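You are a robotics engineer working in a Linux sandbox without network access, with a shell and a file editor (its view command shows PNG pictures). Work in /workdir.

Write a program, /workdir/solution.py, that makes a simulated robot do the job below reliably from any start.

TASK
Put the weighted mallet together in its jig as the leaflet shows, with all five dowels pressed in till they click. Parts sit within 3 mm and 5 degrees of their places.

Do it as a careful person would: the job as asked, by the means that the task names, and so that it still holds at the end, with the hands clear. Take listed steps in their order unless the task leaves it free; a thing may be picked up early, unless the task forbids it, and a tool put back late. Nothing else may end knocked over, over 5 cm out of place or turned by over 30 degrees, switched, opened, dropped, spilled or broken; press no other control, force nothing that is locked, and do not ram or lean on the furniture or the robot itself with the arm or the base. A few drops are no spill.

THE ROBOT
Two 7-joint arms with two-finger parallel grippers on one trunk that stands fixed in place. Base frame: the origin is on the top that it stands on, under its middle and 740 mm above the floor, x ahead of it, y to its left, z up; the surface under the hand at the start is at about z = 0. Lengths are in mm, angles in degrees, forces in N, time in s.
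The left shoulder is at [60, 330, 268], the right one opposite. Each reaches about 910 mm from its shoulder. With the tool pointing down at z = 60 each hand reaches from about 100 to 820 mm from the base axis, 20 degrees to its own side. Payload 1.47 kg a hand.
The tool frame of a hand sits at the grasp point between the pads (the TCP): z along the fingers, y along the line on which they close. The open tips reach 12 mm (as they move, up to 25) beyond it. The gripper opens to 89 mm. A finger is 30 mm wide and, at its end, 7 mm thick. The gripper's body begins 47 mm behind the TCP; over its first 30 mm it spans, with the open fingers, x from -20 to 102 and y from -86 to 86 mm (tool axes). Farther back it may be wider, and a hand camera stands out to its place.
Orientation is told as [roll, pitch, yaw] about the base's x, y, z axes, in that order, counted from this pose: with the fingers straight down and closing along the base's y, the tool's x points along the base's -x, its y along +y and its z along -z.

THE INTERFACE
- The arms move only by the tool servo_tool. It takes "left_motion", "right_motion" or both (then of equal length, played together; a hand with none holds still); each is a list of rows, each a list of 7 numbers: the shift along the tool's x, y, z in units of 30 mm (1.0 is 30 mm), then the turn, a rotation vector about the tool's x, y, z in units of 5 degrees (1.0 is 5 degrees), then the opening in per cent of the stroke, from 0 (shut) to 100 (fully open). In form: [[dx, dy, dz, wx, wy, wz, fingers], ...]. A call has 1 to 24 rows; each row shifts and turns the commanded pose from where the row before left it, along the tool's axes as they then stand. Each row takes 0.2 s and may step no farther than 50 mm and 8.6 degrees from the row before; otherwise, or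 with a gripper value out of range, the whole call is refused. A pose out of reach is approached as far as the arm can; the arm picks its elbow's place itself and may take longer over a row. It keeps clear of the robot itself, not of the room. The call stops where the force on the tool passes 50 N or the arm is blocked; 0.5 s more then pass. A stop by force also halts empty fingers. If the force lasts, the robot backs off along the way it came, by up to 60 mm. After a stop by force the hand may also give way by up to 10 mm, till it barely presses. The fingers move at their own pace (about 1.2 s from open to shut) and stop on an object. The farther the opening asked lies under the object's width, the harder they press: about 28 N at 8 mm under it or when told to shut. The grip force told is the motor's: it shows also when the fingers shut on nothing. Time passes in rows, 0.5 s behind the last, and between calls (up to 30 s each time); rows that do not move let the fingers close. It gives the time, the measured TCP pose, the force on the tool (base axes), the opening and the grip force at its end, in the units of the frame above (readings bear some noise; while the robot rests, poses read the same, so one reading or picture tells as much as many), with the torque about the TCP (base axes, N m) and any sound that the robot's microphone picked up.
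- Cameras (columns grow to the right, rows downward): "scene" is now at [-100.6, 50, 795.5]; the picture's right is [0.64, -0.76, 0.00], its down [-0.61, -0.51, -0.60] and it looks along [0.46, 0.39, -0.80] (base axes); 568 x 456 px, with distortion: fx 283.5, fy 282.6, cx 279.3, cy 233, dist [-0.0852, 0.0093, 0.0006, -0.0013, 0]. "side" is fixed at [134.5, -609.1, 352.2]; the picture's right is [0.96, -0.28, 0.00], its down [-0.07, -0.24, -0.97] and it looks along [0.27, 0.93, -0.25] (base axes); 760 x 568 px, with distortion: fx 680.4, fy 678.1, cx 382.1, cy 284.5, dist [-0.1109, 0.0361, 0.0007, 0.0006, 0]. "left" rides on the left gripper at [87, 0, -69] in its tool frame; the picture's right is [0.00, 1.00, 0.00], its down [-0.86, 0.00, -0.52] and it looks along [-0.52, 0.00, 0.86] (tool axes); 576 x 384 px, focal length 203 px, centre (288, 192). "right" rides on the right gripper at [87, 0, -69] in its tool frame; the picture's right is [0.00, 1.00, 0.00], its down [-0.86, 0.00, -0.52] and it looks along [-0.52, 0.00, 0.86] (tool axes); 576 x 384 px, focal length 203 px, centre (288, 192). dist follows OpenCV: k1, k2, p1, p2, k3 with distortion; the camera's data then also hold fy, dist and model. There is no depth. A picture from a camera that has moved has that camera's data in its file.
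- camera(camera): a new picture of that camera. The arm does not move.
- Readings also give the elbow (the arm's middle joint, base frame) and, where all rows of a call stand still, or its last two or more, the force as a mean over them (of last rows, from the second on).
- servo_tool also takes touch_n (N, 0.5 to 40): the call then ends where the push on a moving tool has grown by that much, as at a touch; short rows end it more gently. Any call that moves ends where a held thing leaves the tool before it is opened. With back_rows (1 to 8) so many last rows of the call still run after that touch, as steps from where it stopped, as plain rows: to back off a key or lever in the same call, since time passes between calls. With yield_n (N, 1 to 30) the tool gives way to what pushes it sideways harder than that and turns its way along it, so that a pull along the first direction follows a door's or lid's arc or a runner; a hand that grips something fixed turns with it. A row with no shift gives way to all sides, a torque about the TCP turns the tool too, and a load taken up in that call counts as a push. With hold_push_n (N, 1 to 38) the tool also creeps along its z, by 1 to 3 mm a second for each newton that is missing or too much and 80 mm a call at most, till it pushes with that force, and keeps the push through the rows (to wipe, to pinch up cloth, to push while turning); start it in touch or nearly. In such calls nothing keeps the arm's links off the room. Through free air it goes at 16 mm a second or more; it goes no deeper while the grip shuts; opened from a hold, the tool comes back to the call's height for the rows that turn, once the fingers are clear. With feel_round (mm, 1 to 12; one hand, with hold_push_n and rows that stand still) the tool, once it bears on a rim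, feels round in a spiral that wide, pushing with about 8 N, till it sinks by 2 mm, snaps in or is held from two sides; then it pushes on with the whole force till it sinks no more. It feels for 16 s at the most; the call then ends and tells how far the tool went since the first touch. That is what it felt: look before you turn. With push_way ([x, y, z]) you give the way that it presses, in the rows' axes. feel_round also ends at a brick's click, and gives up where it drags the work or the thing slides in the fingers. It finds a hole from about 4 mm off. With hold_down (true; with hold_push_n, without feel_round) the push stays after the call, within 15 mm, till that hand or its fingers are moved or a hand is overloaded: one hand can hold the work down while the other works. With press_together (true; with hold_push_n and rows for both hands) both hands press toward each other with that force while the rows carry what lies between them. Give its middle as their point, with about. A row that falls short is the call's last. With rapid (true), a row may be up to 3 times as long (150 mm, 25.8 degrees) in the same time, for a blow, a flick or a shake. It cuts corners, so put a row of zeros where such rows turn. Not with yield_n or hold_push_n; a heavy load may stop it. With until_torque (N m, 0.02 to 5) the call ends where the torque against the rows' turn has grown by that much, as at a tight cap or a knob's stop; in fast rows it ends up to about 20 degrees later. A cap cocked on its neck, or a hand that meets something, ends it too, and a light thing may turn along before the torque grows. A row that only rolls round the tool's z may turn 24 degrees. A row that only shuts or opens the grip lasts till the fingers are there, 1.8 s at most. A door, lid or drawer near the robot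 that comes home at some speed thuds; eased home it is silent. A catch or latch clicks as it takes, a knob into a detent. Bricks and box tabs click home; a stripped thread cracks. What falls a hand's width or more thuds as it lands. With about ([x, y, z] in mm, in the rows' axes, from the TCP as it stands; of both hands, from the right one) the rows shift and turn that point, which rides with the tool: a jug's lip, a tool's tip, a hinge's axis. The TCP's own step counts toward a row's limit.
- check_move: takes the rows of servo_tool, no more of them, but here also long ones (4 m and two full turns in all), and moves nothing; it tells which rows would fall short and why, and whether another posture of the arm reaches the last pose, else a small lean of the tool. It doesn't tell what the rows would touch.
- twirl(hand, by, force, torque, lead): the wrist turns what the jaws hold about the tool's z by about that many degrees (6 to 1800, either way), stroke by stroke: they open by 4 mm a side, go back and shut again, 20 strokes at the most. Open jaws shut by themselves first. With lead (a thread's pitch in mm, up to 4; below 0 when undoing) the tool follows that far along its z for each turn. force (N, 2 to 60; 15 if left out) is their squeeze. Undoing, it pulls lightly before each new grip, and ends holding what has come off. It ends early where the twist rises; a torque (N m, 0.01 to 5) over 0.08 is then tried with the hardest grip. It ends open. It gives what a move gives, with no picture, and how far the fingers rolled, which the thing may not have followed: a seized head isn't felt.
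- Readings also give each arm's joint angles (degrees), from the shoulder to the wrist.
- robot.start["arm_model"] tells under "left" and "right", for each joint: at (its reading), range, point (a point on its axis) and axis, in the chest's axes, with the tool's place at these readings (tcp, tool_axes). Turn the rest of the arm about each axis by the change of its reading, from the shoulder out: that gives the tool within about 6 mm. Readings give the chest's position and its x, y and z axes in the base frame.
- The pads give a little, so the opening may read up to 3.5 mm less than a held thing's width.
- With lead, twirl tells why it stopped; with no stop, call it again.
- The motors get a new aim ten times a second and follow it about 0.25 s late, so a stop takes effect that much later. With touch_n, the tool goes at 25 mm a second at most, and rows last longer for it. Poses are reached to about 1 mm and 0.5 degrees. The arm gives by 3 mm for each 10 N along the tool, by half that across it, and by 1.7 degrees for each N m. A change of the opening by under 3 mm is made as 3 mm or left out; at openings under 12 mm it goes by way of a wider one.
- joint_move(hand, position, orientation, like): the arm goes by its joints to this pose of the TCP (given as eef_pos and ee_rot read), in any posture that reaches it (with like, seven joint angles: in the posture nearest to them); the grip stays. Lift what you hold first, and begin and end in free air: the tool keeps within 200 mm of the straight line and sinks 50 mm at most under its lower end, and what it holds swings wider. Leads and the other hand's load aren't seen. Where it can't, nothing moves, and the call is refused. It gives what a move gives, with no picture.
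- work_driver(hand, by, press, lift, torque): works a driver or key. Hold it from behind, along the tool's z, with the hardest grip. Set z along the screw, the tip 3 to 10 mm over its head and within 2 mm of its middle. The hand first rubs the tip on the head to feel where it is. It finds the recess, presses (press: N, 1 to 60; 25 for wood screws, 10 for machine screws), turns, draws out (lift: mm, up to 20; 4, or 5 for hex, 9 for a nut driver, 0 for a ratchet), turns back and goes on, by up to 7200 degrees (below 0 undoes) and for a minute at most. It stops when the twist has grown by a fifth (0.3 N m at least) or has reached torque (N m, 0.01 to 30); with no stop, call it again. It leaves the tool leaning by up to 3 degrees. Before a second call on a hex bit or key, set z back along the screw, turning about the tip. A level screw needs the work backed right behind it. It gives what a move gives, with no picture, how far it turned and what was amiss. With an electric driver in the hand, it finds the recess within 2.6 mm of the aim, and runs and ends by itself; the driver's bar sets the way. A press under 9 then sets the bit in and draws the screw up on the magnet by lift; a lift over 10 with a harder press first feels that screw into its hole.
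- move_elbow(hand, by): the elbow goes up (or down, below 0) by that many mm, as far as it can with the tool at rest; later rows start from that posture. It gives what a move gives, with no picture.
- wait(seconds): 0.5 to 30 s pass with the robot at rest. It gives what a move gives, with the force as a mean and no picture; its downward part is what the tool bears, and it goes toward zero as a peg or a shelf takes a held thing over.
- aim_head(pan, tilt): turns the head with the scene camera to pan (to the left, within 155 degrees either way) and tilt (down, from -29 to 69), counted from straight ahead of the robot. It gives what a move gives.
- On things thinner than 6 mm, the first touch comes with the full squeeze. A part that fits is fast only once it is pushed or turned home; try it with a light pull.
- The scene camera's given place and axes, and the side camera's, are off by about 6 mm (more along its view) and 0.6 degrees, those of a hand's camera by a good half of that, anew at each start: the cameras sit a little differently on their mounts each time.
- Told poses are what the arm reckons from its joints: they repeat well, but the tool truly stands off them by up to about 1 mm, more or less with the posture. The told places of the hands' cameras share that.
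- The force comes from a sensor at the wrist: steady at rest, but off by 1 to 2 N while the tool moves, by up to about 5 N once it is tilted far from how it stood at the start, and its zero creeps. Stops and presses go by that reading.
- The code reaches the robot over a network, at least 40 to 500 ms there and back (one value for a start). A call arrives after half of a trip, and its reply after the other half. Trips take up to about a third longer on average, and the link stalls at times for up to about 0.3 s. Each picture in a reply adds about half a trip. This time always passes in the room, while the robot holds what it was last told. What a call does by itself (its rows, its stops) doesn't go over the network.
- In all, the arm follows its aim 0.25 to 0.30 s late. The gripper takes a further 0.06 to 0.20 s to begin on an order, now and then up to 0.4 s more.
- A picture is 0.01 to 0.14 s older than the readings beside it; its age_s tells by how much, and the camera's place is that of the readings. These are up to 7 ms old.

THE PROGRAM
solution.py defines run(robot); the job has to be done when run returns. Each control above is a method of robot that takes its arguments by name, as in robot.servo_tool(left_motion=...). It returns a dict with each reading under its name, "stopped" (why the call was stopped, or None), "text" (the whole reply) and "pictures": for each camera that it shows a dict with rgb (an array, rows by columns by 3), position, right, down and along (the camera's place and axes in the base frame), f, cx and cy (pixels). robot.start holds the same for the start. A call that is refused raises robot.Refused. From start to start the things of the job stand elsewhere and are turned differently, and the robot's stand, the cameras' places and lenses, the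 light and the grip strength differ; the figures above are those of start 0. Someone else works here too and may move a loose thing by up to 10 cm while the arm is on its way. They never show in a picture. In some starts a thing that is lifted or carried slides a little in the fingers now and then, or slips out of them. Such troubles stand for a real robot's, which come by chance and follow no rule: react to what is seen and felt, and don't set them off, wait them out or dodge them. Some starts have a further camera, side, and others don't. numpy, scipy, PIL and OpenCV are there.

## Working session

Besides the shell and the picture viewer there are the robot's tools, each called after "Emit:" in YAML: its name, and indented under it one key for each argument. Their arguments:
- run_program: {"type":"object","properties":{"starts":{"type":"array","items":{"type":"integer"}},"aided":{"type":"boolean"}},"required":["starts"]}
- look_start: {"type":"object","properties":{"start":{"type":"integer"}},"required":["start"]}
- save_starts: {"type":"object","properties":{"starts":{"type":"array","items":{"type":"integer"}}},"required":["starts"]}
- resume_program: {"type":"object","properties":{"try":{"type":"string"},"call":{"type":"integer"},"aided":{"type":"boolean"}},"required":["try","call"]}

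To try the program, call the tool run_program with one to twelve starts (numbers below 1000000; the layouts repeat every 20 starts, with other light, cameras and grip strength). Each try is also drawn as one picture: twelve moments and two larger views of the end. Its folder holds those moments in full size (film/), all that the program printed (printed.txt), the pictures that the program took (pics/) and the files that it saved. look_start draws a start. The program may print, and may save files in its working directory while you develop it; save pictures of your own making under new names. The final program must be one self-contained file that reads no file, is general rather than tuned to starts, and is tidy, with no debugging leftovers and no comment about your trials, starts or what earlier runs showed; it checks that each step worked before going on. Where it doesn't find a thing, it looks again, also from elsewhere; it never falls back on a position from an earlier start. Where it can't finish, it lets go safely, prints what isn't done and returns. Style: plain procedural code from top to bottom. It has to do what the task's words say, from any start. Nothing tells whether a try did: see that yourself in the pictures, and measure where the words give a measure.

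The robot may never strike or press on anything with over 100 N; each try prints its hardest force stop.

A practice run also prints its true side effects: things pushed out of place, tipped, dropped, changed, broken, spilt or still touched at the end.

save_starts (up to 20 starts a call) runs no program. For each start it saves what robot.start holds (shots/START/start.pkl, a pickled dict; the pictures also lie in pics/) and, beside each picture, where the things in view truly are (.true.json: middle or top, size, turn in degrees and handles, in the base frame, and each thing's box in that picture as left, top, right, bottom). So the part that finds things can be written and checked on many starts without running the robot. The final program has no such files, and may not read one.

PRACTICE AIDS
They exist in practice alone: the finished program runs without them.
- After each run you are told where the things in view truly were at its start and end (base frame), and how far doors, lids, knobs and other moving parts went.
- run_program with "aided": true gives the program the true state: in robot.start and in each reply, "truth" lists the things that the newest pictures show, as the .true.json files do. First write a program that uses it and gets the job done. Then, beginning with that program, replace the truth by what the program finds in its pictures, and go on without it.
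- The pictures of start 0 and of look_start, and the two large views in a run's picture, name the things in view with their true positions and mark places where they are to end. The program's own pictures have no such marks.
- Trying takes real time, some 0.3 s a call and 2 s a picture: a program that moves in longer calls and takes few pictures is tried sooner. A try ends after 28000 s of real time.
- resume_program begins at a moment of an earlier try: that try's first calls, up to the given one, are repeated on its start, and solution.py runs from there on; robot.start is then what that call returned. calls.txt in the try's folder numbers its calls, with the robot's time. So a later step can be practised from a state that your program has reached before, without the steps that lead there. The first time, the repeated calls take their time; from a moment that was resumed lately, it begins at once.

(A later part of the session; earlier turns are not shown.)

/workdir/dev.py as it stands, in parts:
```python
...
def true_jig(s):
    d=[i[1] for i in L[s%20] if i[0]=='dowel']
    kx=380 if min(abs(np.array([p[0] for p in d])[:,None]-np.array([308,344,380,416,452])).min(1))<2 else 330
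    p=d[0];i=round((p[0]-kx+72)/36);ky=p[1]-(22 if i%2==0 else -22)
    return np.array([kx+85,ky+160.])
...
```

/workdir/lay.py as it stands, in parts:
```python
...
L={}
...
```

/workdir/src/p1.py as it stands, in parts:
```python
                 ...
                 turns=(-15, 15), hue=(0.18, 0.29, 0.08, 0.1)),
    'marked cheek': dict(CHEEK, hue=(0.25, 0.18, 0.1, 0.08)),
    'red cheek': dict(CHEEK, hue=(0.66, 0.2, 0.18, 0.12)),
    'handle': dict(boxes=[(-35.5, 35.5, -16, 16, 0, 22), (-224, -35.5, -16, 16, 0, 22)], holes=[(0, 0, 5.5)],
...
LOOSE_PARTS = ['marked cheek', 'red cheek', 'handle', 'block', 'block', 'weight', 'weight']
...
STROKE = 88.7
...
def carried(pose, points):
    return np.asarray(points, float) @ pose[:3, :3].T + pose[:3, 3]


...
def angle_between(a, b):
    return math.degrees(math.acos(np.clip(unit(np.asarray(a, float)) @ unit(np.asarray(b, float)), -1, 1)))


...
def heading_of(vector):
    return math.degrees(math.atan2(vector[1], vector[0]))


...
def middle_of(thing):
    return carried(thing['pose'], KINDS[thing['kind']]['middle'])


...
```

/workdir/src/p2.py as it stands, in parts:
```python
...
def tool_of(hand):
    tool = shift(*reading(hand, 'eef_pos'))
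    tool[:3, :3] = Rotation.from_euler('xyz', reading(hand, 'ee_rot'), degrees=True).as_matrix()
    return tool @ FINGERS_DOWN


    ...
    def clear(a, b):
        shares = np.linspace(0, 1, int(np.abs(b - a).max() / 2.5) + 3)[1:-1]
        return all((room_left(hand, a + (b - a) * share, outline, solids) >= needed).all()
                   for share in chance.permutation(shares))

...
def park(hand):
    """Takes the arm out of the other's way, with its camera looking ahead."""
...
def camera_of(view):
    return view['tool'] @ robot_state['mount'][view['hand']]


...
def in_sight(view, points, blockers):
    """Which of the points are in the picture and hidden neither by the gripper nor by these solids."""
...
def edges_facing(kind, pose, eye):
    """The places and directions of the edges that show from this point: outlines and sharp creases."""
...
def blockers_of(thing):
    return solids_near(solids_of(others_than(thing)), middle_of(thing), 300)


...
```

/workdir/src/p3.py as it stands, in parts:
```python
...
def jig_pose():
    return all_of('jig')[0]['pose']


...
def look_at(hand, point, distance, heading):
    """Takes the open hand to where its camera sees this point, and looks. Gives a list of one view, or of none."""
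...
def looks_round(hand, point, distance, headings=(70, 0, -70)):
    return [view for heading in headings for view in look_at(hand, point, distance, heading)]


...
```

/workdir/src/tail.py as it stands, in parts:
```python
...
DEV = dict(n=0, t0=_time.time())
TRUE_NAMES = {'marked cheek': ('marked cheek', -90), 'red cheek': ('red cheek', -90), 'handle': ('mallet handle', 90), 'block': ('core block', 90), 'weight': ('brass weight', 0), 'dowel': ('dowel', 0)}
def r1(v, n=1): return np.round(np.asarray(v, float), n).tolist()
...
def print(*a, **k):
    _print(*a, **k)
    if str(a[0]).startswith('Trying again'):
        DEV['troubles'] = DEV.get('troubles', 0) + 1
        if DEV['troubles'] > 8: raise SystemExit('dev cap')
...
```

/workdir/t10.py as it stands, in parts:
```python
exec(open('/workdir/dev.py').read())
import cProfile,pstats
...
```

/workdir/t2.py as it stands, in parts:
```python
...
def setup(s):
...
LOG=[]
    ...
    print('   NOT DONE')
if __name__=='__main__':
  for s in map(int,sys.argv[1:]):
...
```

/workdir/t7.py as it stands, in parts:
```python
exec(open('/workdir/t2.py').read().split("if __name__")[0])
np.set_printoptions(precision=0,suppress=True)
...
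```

```bash
cd /workdir; cat > t11.py <<'EOF'
exec(open('/workdir/dev.py').read())
im=np.full((900,1100,3),255,np.uint8)
col={'marked cheek':(0,160,0),'red cheek':(0,0,255),'mallet handle':(255,0,0),'core block':(160,0,160),'brass weight':(0,160,200)}
def px(x,y): return (int(550-y),int(300-x))
for s in range(20):
    J=true_jig(s)
    for n,p,sz,yaw in L[s]:
        if n in col:
            c=px(p[0]-J[0],p[1]-J[1]); cv2.circle(im,c,5,col[n],-1); cv2.putText(im,str(s),(c[0]+5,c[1]),0,0.35,col[n],1)
    print(s,J,[(n[:7],round(p[0]-J[0]),round(p[1]-J[1])) for n,p,sz,yaw in L[s] if n in col])
cv2.rectangle(im,px(-225,-85),px(48,85),(0,0,0),1); cv2.rectangle(im,px(-173,-196),px(3,-124),(0,0,0),1)
for x in range(-400,300,100): cv2.putText(im,str(x),px(x,540),0,0.4,(0,0,0),1); cv2.line(im,px(x,500),px(x,-500),(220,220,220))
for y in range(-500,501,100): cv2.putText(im,str(y),px(280,y),0,0.4,(0,0,0),1); cv2.line(im,px(250,y),px(-450,y),(220,220,220))
cv2.imwrite('v/a.png',im)
EOF
python t11.py
```

```text
0 [465. 250.] [('brass w', -297, -111), ('brass w', 52, -180), ('core bl', -237, -202), ('core bl', -131, -279), ('mallet ', -146, 146), ('marked ', -297, 276), ('red che', 78, 215)]
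1 [465. 150.] [('brass w', -99, -305), ('brass w', -96, -241), ('core bl', -256, -303), ('core bl', -232, -150), ('mallet ', -117, 132), ('marked ', -209, 272), ('red che', -54, 261)]
2 [465. 350.] [('brass w', -242, -154), ('brass w', 36, -98), ('core bl', -201, -245), ('core bl', -7, -283), ('mallet ', -204, 139), ('marked ', -344, 263), ('red che', -69, 246)]
3 [415. 400.] [('brass w', -246, -195), ('brass w', 28, -301), ('core bl', -137, -333), ('core bl', 49, -127), ('mallet ', -41, 149), ('marked ', -279, 176), ('red che', -94, 281)]
4 [465. 150.] [('brass w', -385, -211), ('brass w', -300, -215), ('core bl', -219, -237), ('core bl', 55, -291), ('mallet ', -118, 130), ('marked ', -178, 243), ('red che', -23, 247)]
5 [415. 100.] [('brass w', 22, -209), ('brass w', 46, -137), ('core bl', -318, -288), ('core bl', 123, -285), ('mallet ', -86, 142), ('marked ', -202, 262), ('red che', 34, 276)]
6 [465. 350.] [('brass w', -227, -103), ('brass w', -218, -283), ('core bl', -141, -278), ('core bl', -27, -299), ('mallet ', -282, -96), ('marked ', -272, 180), ('red che', -96, 211)]
7 [465. 350.] [('brass w', -283, -314), ('brass w', 36, -140), ('core bl', -284, -114), ('core bl', -173, -250), ('mallet ', -54, 162), ('marked ', -328, 178), ('red che', -65, 285)]
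8 [465. 250.] [('brass w', -138, -280), ('brass w', 35, -144), ('core bl', -303, -177), ('core bl', 107, -200), ('mallet ', -74, 164), ('marked ', -303, 224), ('red che', -31, 268)]
9 [465. 250.] [('brass w', -248, -260), ('brass w', 74, -189), ('core bl', -147, -258), ('core bl', 118, -268), ('mallet ', -116, 134), ('marked ', -234, 238), ('red che', 26, 274)]
10 [465. 150.] [('brass w', -210, -164), ('brass w', -131, -98), ('core bl', -288, -131), ('core bl', -66, -280), ('mallet ', -128, 140), ('marked ', -286, 310), ('red che', -43, 265)]
11 [465. 350.] [('brass w', -195, -113), ('brass w', -32, -254), ('core bl', -279, -114), ('core bl', 106, -249), ('mallet ', -72, 161), ('marked ', -290, 258), ('red che', -19, 314)]
12 [465. 250.] [('brass w', -213, -287), ('brass w', 14, -217), ('core bl', -80, -317), ('core bl', 43, -322), ('mallet ', -167, 135), ('marked ', -225, 297), ('red che', -24, 264)]
13 [415. 100.] [('brass w', -249, -356), ('brass w', 97, -286), ('core bl', -283, -104), ('core bl', 2, -309), ('mallet ', -109, 141), ('marked ', -168, 264), ('red che', 48, 285)]
14 [465. 200.] [('brass w', -282, -169), ('brass w', 60, -329), ('core bl', -288, -346), ('core bl', 59, -151), ('mallet ', -6, 223), ('marked ', -289, 64), ('red che', -183, 252)]
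15 [415. 100.] [('brass w', -266, -203), ('brass w', -236, -300), ('core bl', -130, -301), ('core bl', -17, -253), ('mallet ', -105, 148), ('marked ', -181, 278), ('red che', -28, 268)]
16 [465. 150.] [('brass w', -208, -188), ('brass w', -30, -280), ('core bl', -314, -157), ('core bl', -276, -385), ('mallet ', -43, 161), ('marked ', -250, 260), ('red che', -41, 274)]
17 [465. 100.] [('brass w', -342, -119), ('brass w', -25, -264), ('core bl', -278, -219), ('core bl', 102, -238), ('mallet ', -94, 125), ('marked ', -210, 224), ('red che', -67, 291)]
18 [465. 100.] [('brass w', -255, -218), ('brass w', 167, -307), ('core bl', -310, -302), ('core bl', -8, -301), ('mallet ', -88, 152), ('marked ', -312, 43), ('red che', -15, 276)]
19 [465. 200.] [('brass w', -183, -334), ('brass w', 8, -282), ('core bl', -228, -168), ('core bl', -188, -249), ('mallet ', -97, 157), ('marked ', -294, 258), ('red che', -4, 296)]
```

View /workdir/v/a.png

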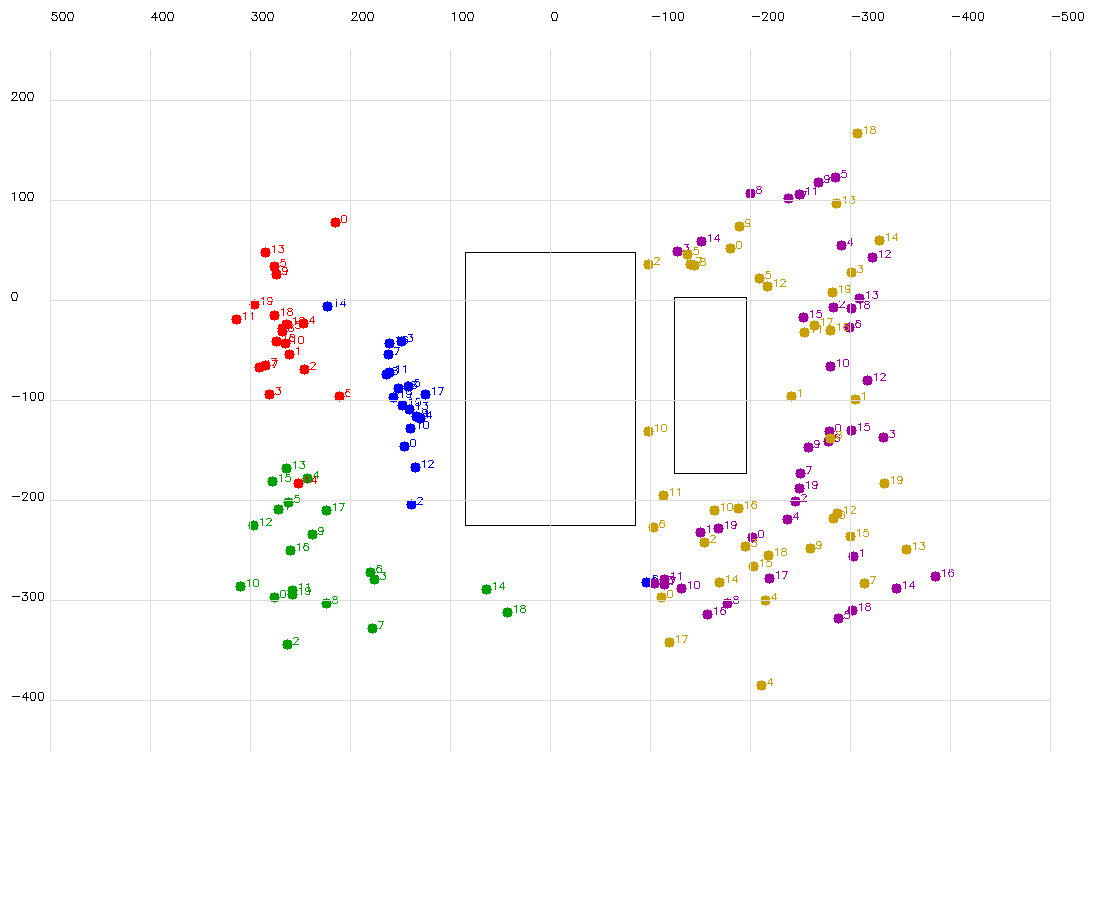

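```bash
cd /workdir; cp -r src bak/src_b; cat > t12.py <<'EOF'
import sys
exec(open('/workdir/t2.py').read().split("if __name__")[0])
def look(hand): return dict(hand=hand,tool=tool_of(hand),gap=STROKE,shades=np.zeros((384,576,3),np.float32),focal=203.,centre=np.array([287.5,191.5]))
PL=eval(sys.argv[1])
for s in map(int,sys.argv[2:]):
    setup(s); park('right'); t0=time.time()
    views=looks_round('left', carried(jig_pose(), (-70, -60, 0)), 170, (90, 0, -90)); LOG.clear(); got=[]
    for x,y,h in PL:
        v=look_at('left',carried(jig_pose(),(x,y,0)),230,h); views+=v
        got.append('%.0f/%.0f'%(heading_of(v[0]['tool'][:3,0]),angle_between(v[0]['tool'][:3,2],(0,0,-1))) if v else None)
    out=[]
    for t in things:
        if t['kind'] in LOOSE_PARTS:
            ds=[]
            for v in views:
                eye=camera_of(v)[:3,3]; pts,_=edges_facing(t['kind'],t['pose'],eye)
                if in_sight(v,pts,blockers_of(t)).mean()>0.8: ds.append(round(np.linalg.norm(eye-middle_of(t))))
            out.append((t['kind'][0],sorted(ds)[:2]))
    print(s,got,len(LOG),[o for o in out if len(o[1])<2 or o[1][0]>330],'%.0f'%(time.time()-t0))
EOF
P="((-260,-240,70),(-90,-260,90),(70,-250,100),(-20,230,0),(-260,200,0))"
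python t12.py "$P" 0 1 2 3 4 5 6 7 8 9 > /tmp/a.txt & python t12.py "$P" 10 11 12 13 14 15 16 17 18 19 > /tmp/b.txt; wait; cat /tmp/a.txt /tmp/b.txt
```

```text
0 ['70/0', '90/0', '100/0', '0/0', '0/0'] 8 [('h', [348, 368]), ('r', [291])] 1
1 ['70/0', '90/0', '100/0', '0/0', '-0/15'] 6 [] 2
2 ['70/0', '90/0', '100/0', '0/0', '0/0'] 8 [('h', [405]), ('m', [343, 504])] 1
3 ['70/0', '90/0', '100/0', '-0/0', '0/0'] 7 [('b', [333, 350]), ('r', [336, 486])] 1
4 ['70/0', '90/0', '100/0', '-0/0', '-0/15'] 6 [('w', [332, 415])] 1
5 ['69/15', '90/0', '100/0', '-0/0', '1/15'] 9 [] 1
6 ['70/0', '90/0', '100/0', '0/0', '0/0'] 8 [('r', [333, 373])] 1
7 ['70/0', '90/0', '100/0', '-0/0', '-0/0'] 8 [('w', [332, 375])] 1
8 ['70/0', '90/0', '100/0', '-0/0', '-0/0'] 8 [] 1
9 ['70/0', '90/0', '100/0', '0/0', '0/0'] 8 [] 1
10 ['70/0', '90/0', '100/0', '-0/0', '-0/15'] 6 [('h', [336, 359]), ('m', [334, 464])] 1
11 ['70/0', '90/0', '100/0', '0/0', '0/0'] 8 [] 1
12 ['70/0', '90/0', '100/0', '0/0', '-0/0'] 8 [('h', [383])] 1
13 ['69/15', '90/0', '100/0', '0/0', '1/15'] 9 [] 1
14 ['70/0', '90/0', '100/0', '0/0', '-0/0'] 7 [('w', [333, 361]), ('b', [349, 390]), ('m', [341, 381])] 1
15 ['69/15', '90/0', '100/0', '0/0', '1/15'] 9 [('h', [332, 345])] 2
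16 ['70/0', '90/0', '100/0', '-0/0', '-0/15'] 6 [('b', [370, 403])] 1
17 ['70/0', '90/0', '99/15', '0/0', '0/15'] 5 [] 1
18 ['70/0', '90/0', '99/15', '-0/0', '0/15'] 5 [('w', [365, 409]), ('b', [332, 385]), ('m', [363, 384])] 2
19 ['70/0', '90/0', '100/0', '-0/0', '0/0'] 7 [('w', [341, 344]), ('h', [335, 339])] 1
```

```bash
cd /workdir; for r in 008_start1 011_start1 011_start2 011_start5 011_start12; do echo == $r; awk '/^STEP \(.red cheek/{f=1} f' runs/$r/printed.txt | grep -E 'lowered|pressed|inspect|servo|Trying|pick' | cut -c1-190 | head -24; done; grep -h lowered runs/0{08,09,10,11}*/printed.txt | awk '{print $2,$5,$6,$7,$8, ($4>$6+2?"high":"ok")}' | sort | uniq -c
```

```text
== 008_start1
  pick left final head -53 tilt 0 w 58+20 tcp [0.0, 0.0, 24.1]
    servo [464.8, 149.7, 73.5] aim [464.8, 149.8, 70.2] F [-0.1, -0.1, 0.1] gap 58.1  stopped in row 14 (left hand): the force on the tool changed by as muc
  lowered True height 0.2 (release 0, entry 18)
    look 80 inspect [742s]
  inspect 0.5 [0.72, 0.72, 0.72, 0.37, 0.28, 0.25] off [0.1, -0.5, 0.5] red cheek [464.2, 150.5, 57.5] yaw 0.5 tilt 0.1 | err [-0.8, 0.5, 0.5] dyaw 0.5 ttilt 0
== 011_start1
  pick left final head -53 tilt 0 w 58+20 tcp [0.0, 0.0, 24.1]
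Trying again, as the red cheek slipped out of the fingers.
  pick left final head 57 tilt 11 w 58+20 tcp [0.0, -0.0, 24.1]
    servo [465.6, 148.9, 90.5] aim [465.3, 148.9, 69.7] F [-0.2, 0.1, -1.8] gap 58.1  stopped in row 6 (left hand): the force on the tool changed by as much
    servo [466.4, 148.7, 82.5] aim [465.3, 148.9, 90.5] F [0.0, -0.2, -0.7] gap 58.1  FEEL stopped in row 3 (left hand): it sank and bears again, or is held from
    servo [466.6, 148.5, 82.5] aim [466.4, 148.7, 69.1] F [0.2, -0.1, -0.6] gap 58.1  stopped in row 3 (left hand): the force on the tool changed by as much
  lowered True height 10.4 (release 0, entry 18)
    look 317 inspect [2684s]
  inspect 6.9 [0.38, 0.39, 0.41, 0.4, 0.4, 0.37] off [0.3, 0.0, 6.9] red cheek [465.2, 150.3, 63.9] yaw 1.2 tilt 0.2 | err [-0.8, 0.3, -4.1] dyaw 1.2 ttilt 7
    servo [465.6, 150.4, 103.0] aim [465.2, 150.3, 84.4] F [0.0, 0.3, -0.4] gap 0.0  stopped in row 5 (left hand): the force on the tool changed by as much
  pressed 10: felt 12.4
    look 318 inspect [2700s]
  inspect 9.2 [0.38, 0.42, 0.42, 0.43, 0.35, 0.29] off [1.2, -0.4, 9.2] red cheek [466.1, 149.9, 66.2] yaw 0.7 tilt 0.8 | err [0.1, -0.1, -0.8] dyaw 0.7 ttilt 8
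    servo [466.4, 149.6, 102.4] aim [466.1, 149.8, 84.4] F [0.3, 0.4, -0.3] gap 0.0  stopped in row 7 (left hand): the force on the tool changed by as much
  pressed 18: felt 11.6
    look 319 inspect [2719s]
  inspect 0.3 [0.73, 0.73, 0.72, 0.28, 0.24, 0.24] off [-0.2, 0.6, 0.3] red cheek [464.7, 150.9, 57.3] yaw -0.0 tilt 0.1 | err [-0.3, -0.1, 0.3] dyaw -0.0 ttilt 0
Trying again, as the red cheek does not sit in its place.
  pick left final head 90 tilt 0 w 58+20 tcp [0.0, 0.0, 24.1]
    servo [465.4, 149.8, 73.0] aim [465.0, 149.7, 69.6] F [-0.2, 0.5, -0.6] gap 58.1  stopped in row 15 (left hand): the force on the tool changed by as muc
  lowered True height 0.3 (release 0, entry 18)
    look 323 inspect [2747s]
  inspect 0.7 [0.71, 0.71, 0.72, 0.34, 0.25, 0.24] off [0.3, 0.1, 0.7] red cheek [465.2, 150.3, 57.7] yaw 0.5 tilt 0.3 | err [-0.8, 0.3, 0.7] dyaw 0.5 ttilt 0
== 011_start2
  pick left final head -27 tilt 0 w 58+20 tcp [0.0, 0.0, 24.1]
Trying again, as the red cheek slipped out of the fingers.
  pick left final head 15 tilt 0 w 58+20 tcp [0.0, 0.0, 24.1]
    servo [465.3, 350.0, 90.8] aim [464.8, 349.9, 70.1] F [-1.2, 0.6, 0.1] gap 58.1  stopped in row 7 (left hand): the force on the tool changed by as much
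    servo [464.3, 351.5, 73.1] aim [464.8, 349.9, 90.8] F [-1.4, 0.1, 0.5] gap 58.1  FEEL stopped in row 3 (left hand): it sank and bears again, or is held from
  lowered True height 0.0 (release 0, entry 18)
    look 328 inspect [3326s]
  inspect -0.4 [0.77, 0.77, 0.56, 0.31, 0.26, 0.17] off [-0.1, 1.1, -0.4] red cheek [463.9, 351.1, 56.6] yaw 0.1 tilt 0.3 | err [-1.1, -0.9, -0.4] dyaw 0.1 ttilt 180
== 011_start5
== 011_start12
  pick left final head 85 tilt 0 w 58+20 tcp [0.0, 0.0, 24.1]
Trying again, as the red cheek slipped out of the fingers.
  pick left final head 82 tilt 31 w 58+20 tcp [-0.0, -0.0, 24.1]
    servo [465.2, 249.9, 89.2] aim [465.1, 249.7, 70.1] F [-0.2, -0.2, -0.9] gap 58.1  stopped in row 7 (left hand): the force on the tool changed by as much
  lowered True height -0.1 (release 0, entry 18)
    look 372 inspect [4464s]
  inspect 0.4 [0.81, 0.81, 0.43, 0.38, 0.39, 0.29] off [-1.3, -0.5, 0.4] red cheek [464.2, 249.4, 57.4] yaw 1.2 tilt 0.0 | err [0.2, 0.4, 0.4] dyaw 0.2 ttilt 0
      4 False (release 0, entry 40) high
      1 True (release 0, entry 18) high
      4 True (release 0, entry 18) ok
      1 True (release 0, entry 40) high
     11 True (release 0, entry 40) ok
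     10 True (release 0.0, entry 0.0) ok
      6 True (release 14, entry 22) ok
      6 True (release 4, entry 8) ok
     27 True (release 5, entry 14) ok
      3 True (release 6, entry 16) high
      7 True (release 6, entry 16) ok
```

```bash
cd /workdir; ls v; cat sh.py; grep -n 'look' runs/008_start1/printed.txt | head -12; python sh.py 008_start1 2,8,10,80 2 - 2 no
```

```text
a.png
b.png
lay.png
scenes0.png
scenes1.png
exec(open('/workdir/dev.py').read())
# sh.py run n,n,n [cols] [crop x0,x1,y0,y1] [scale] [marks]
import glob
a=sys.argv; run=f'runs/{a[1]}' if '_' in a[1] else glob.glob(f'runs/{int(a[1]):03d}_*')[0]
show([f'{run}/v{int(n):03d}.pkl' for n in a[2].split(',')],'v/a.png',int(a[3]) if len(a)>3 else 2,tuple(map(int,a[4].split(','))) if len(a)>4 and a[4]!='-' else None,int(a[5]) if len(a)>5 else 1,len(a)<7)
3:    look 1 look_at [18s]
4:    look 2 look_at [22s]
5:    look 3 look_at [26s]
7:    look 4 look_at [31s]
8:    look 5 look_at [36s]
10:    look 6 look_at [42s]
11:    look 7 look_at [46s]
33:    look 8 line_up_over [64s]
36:    look 9 aim_at [80s]
38:    look 10 aim_at [86s]
40:    look 11 aim_at [88s]
42:    look 12 aim_at [91s]
```

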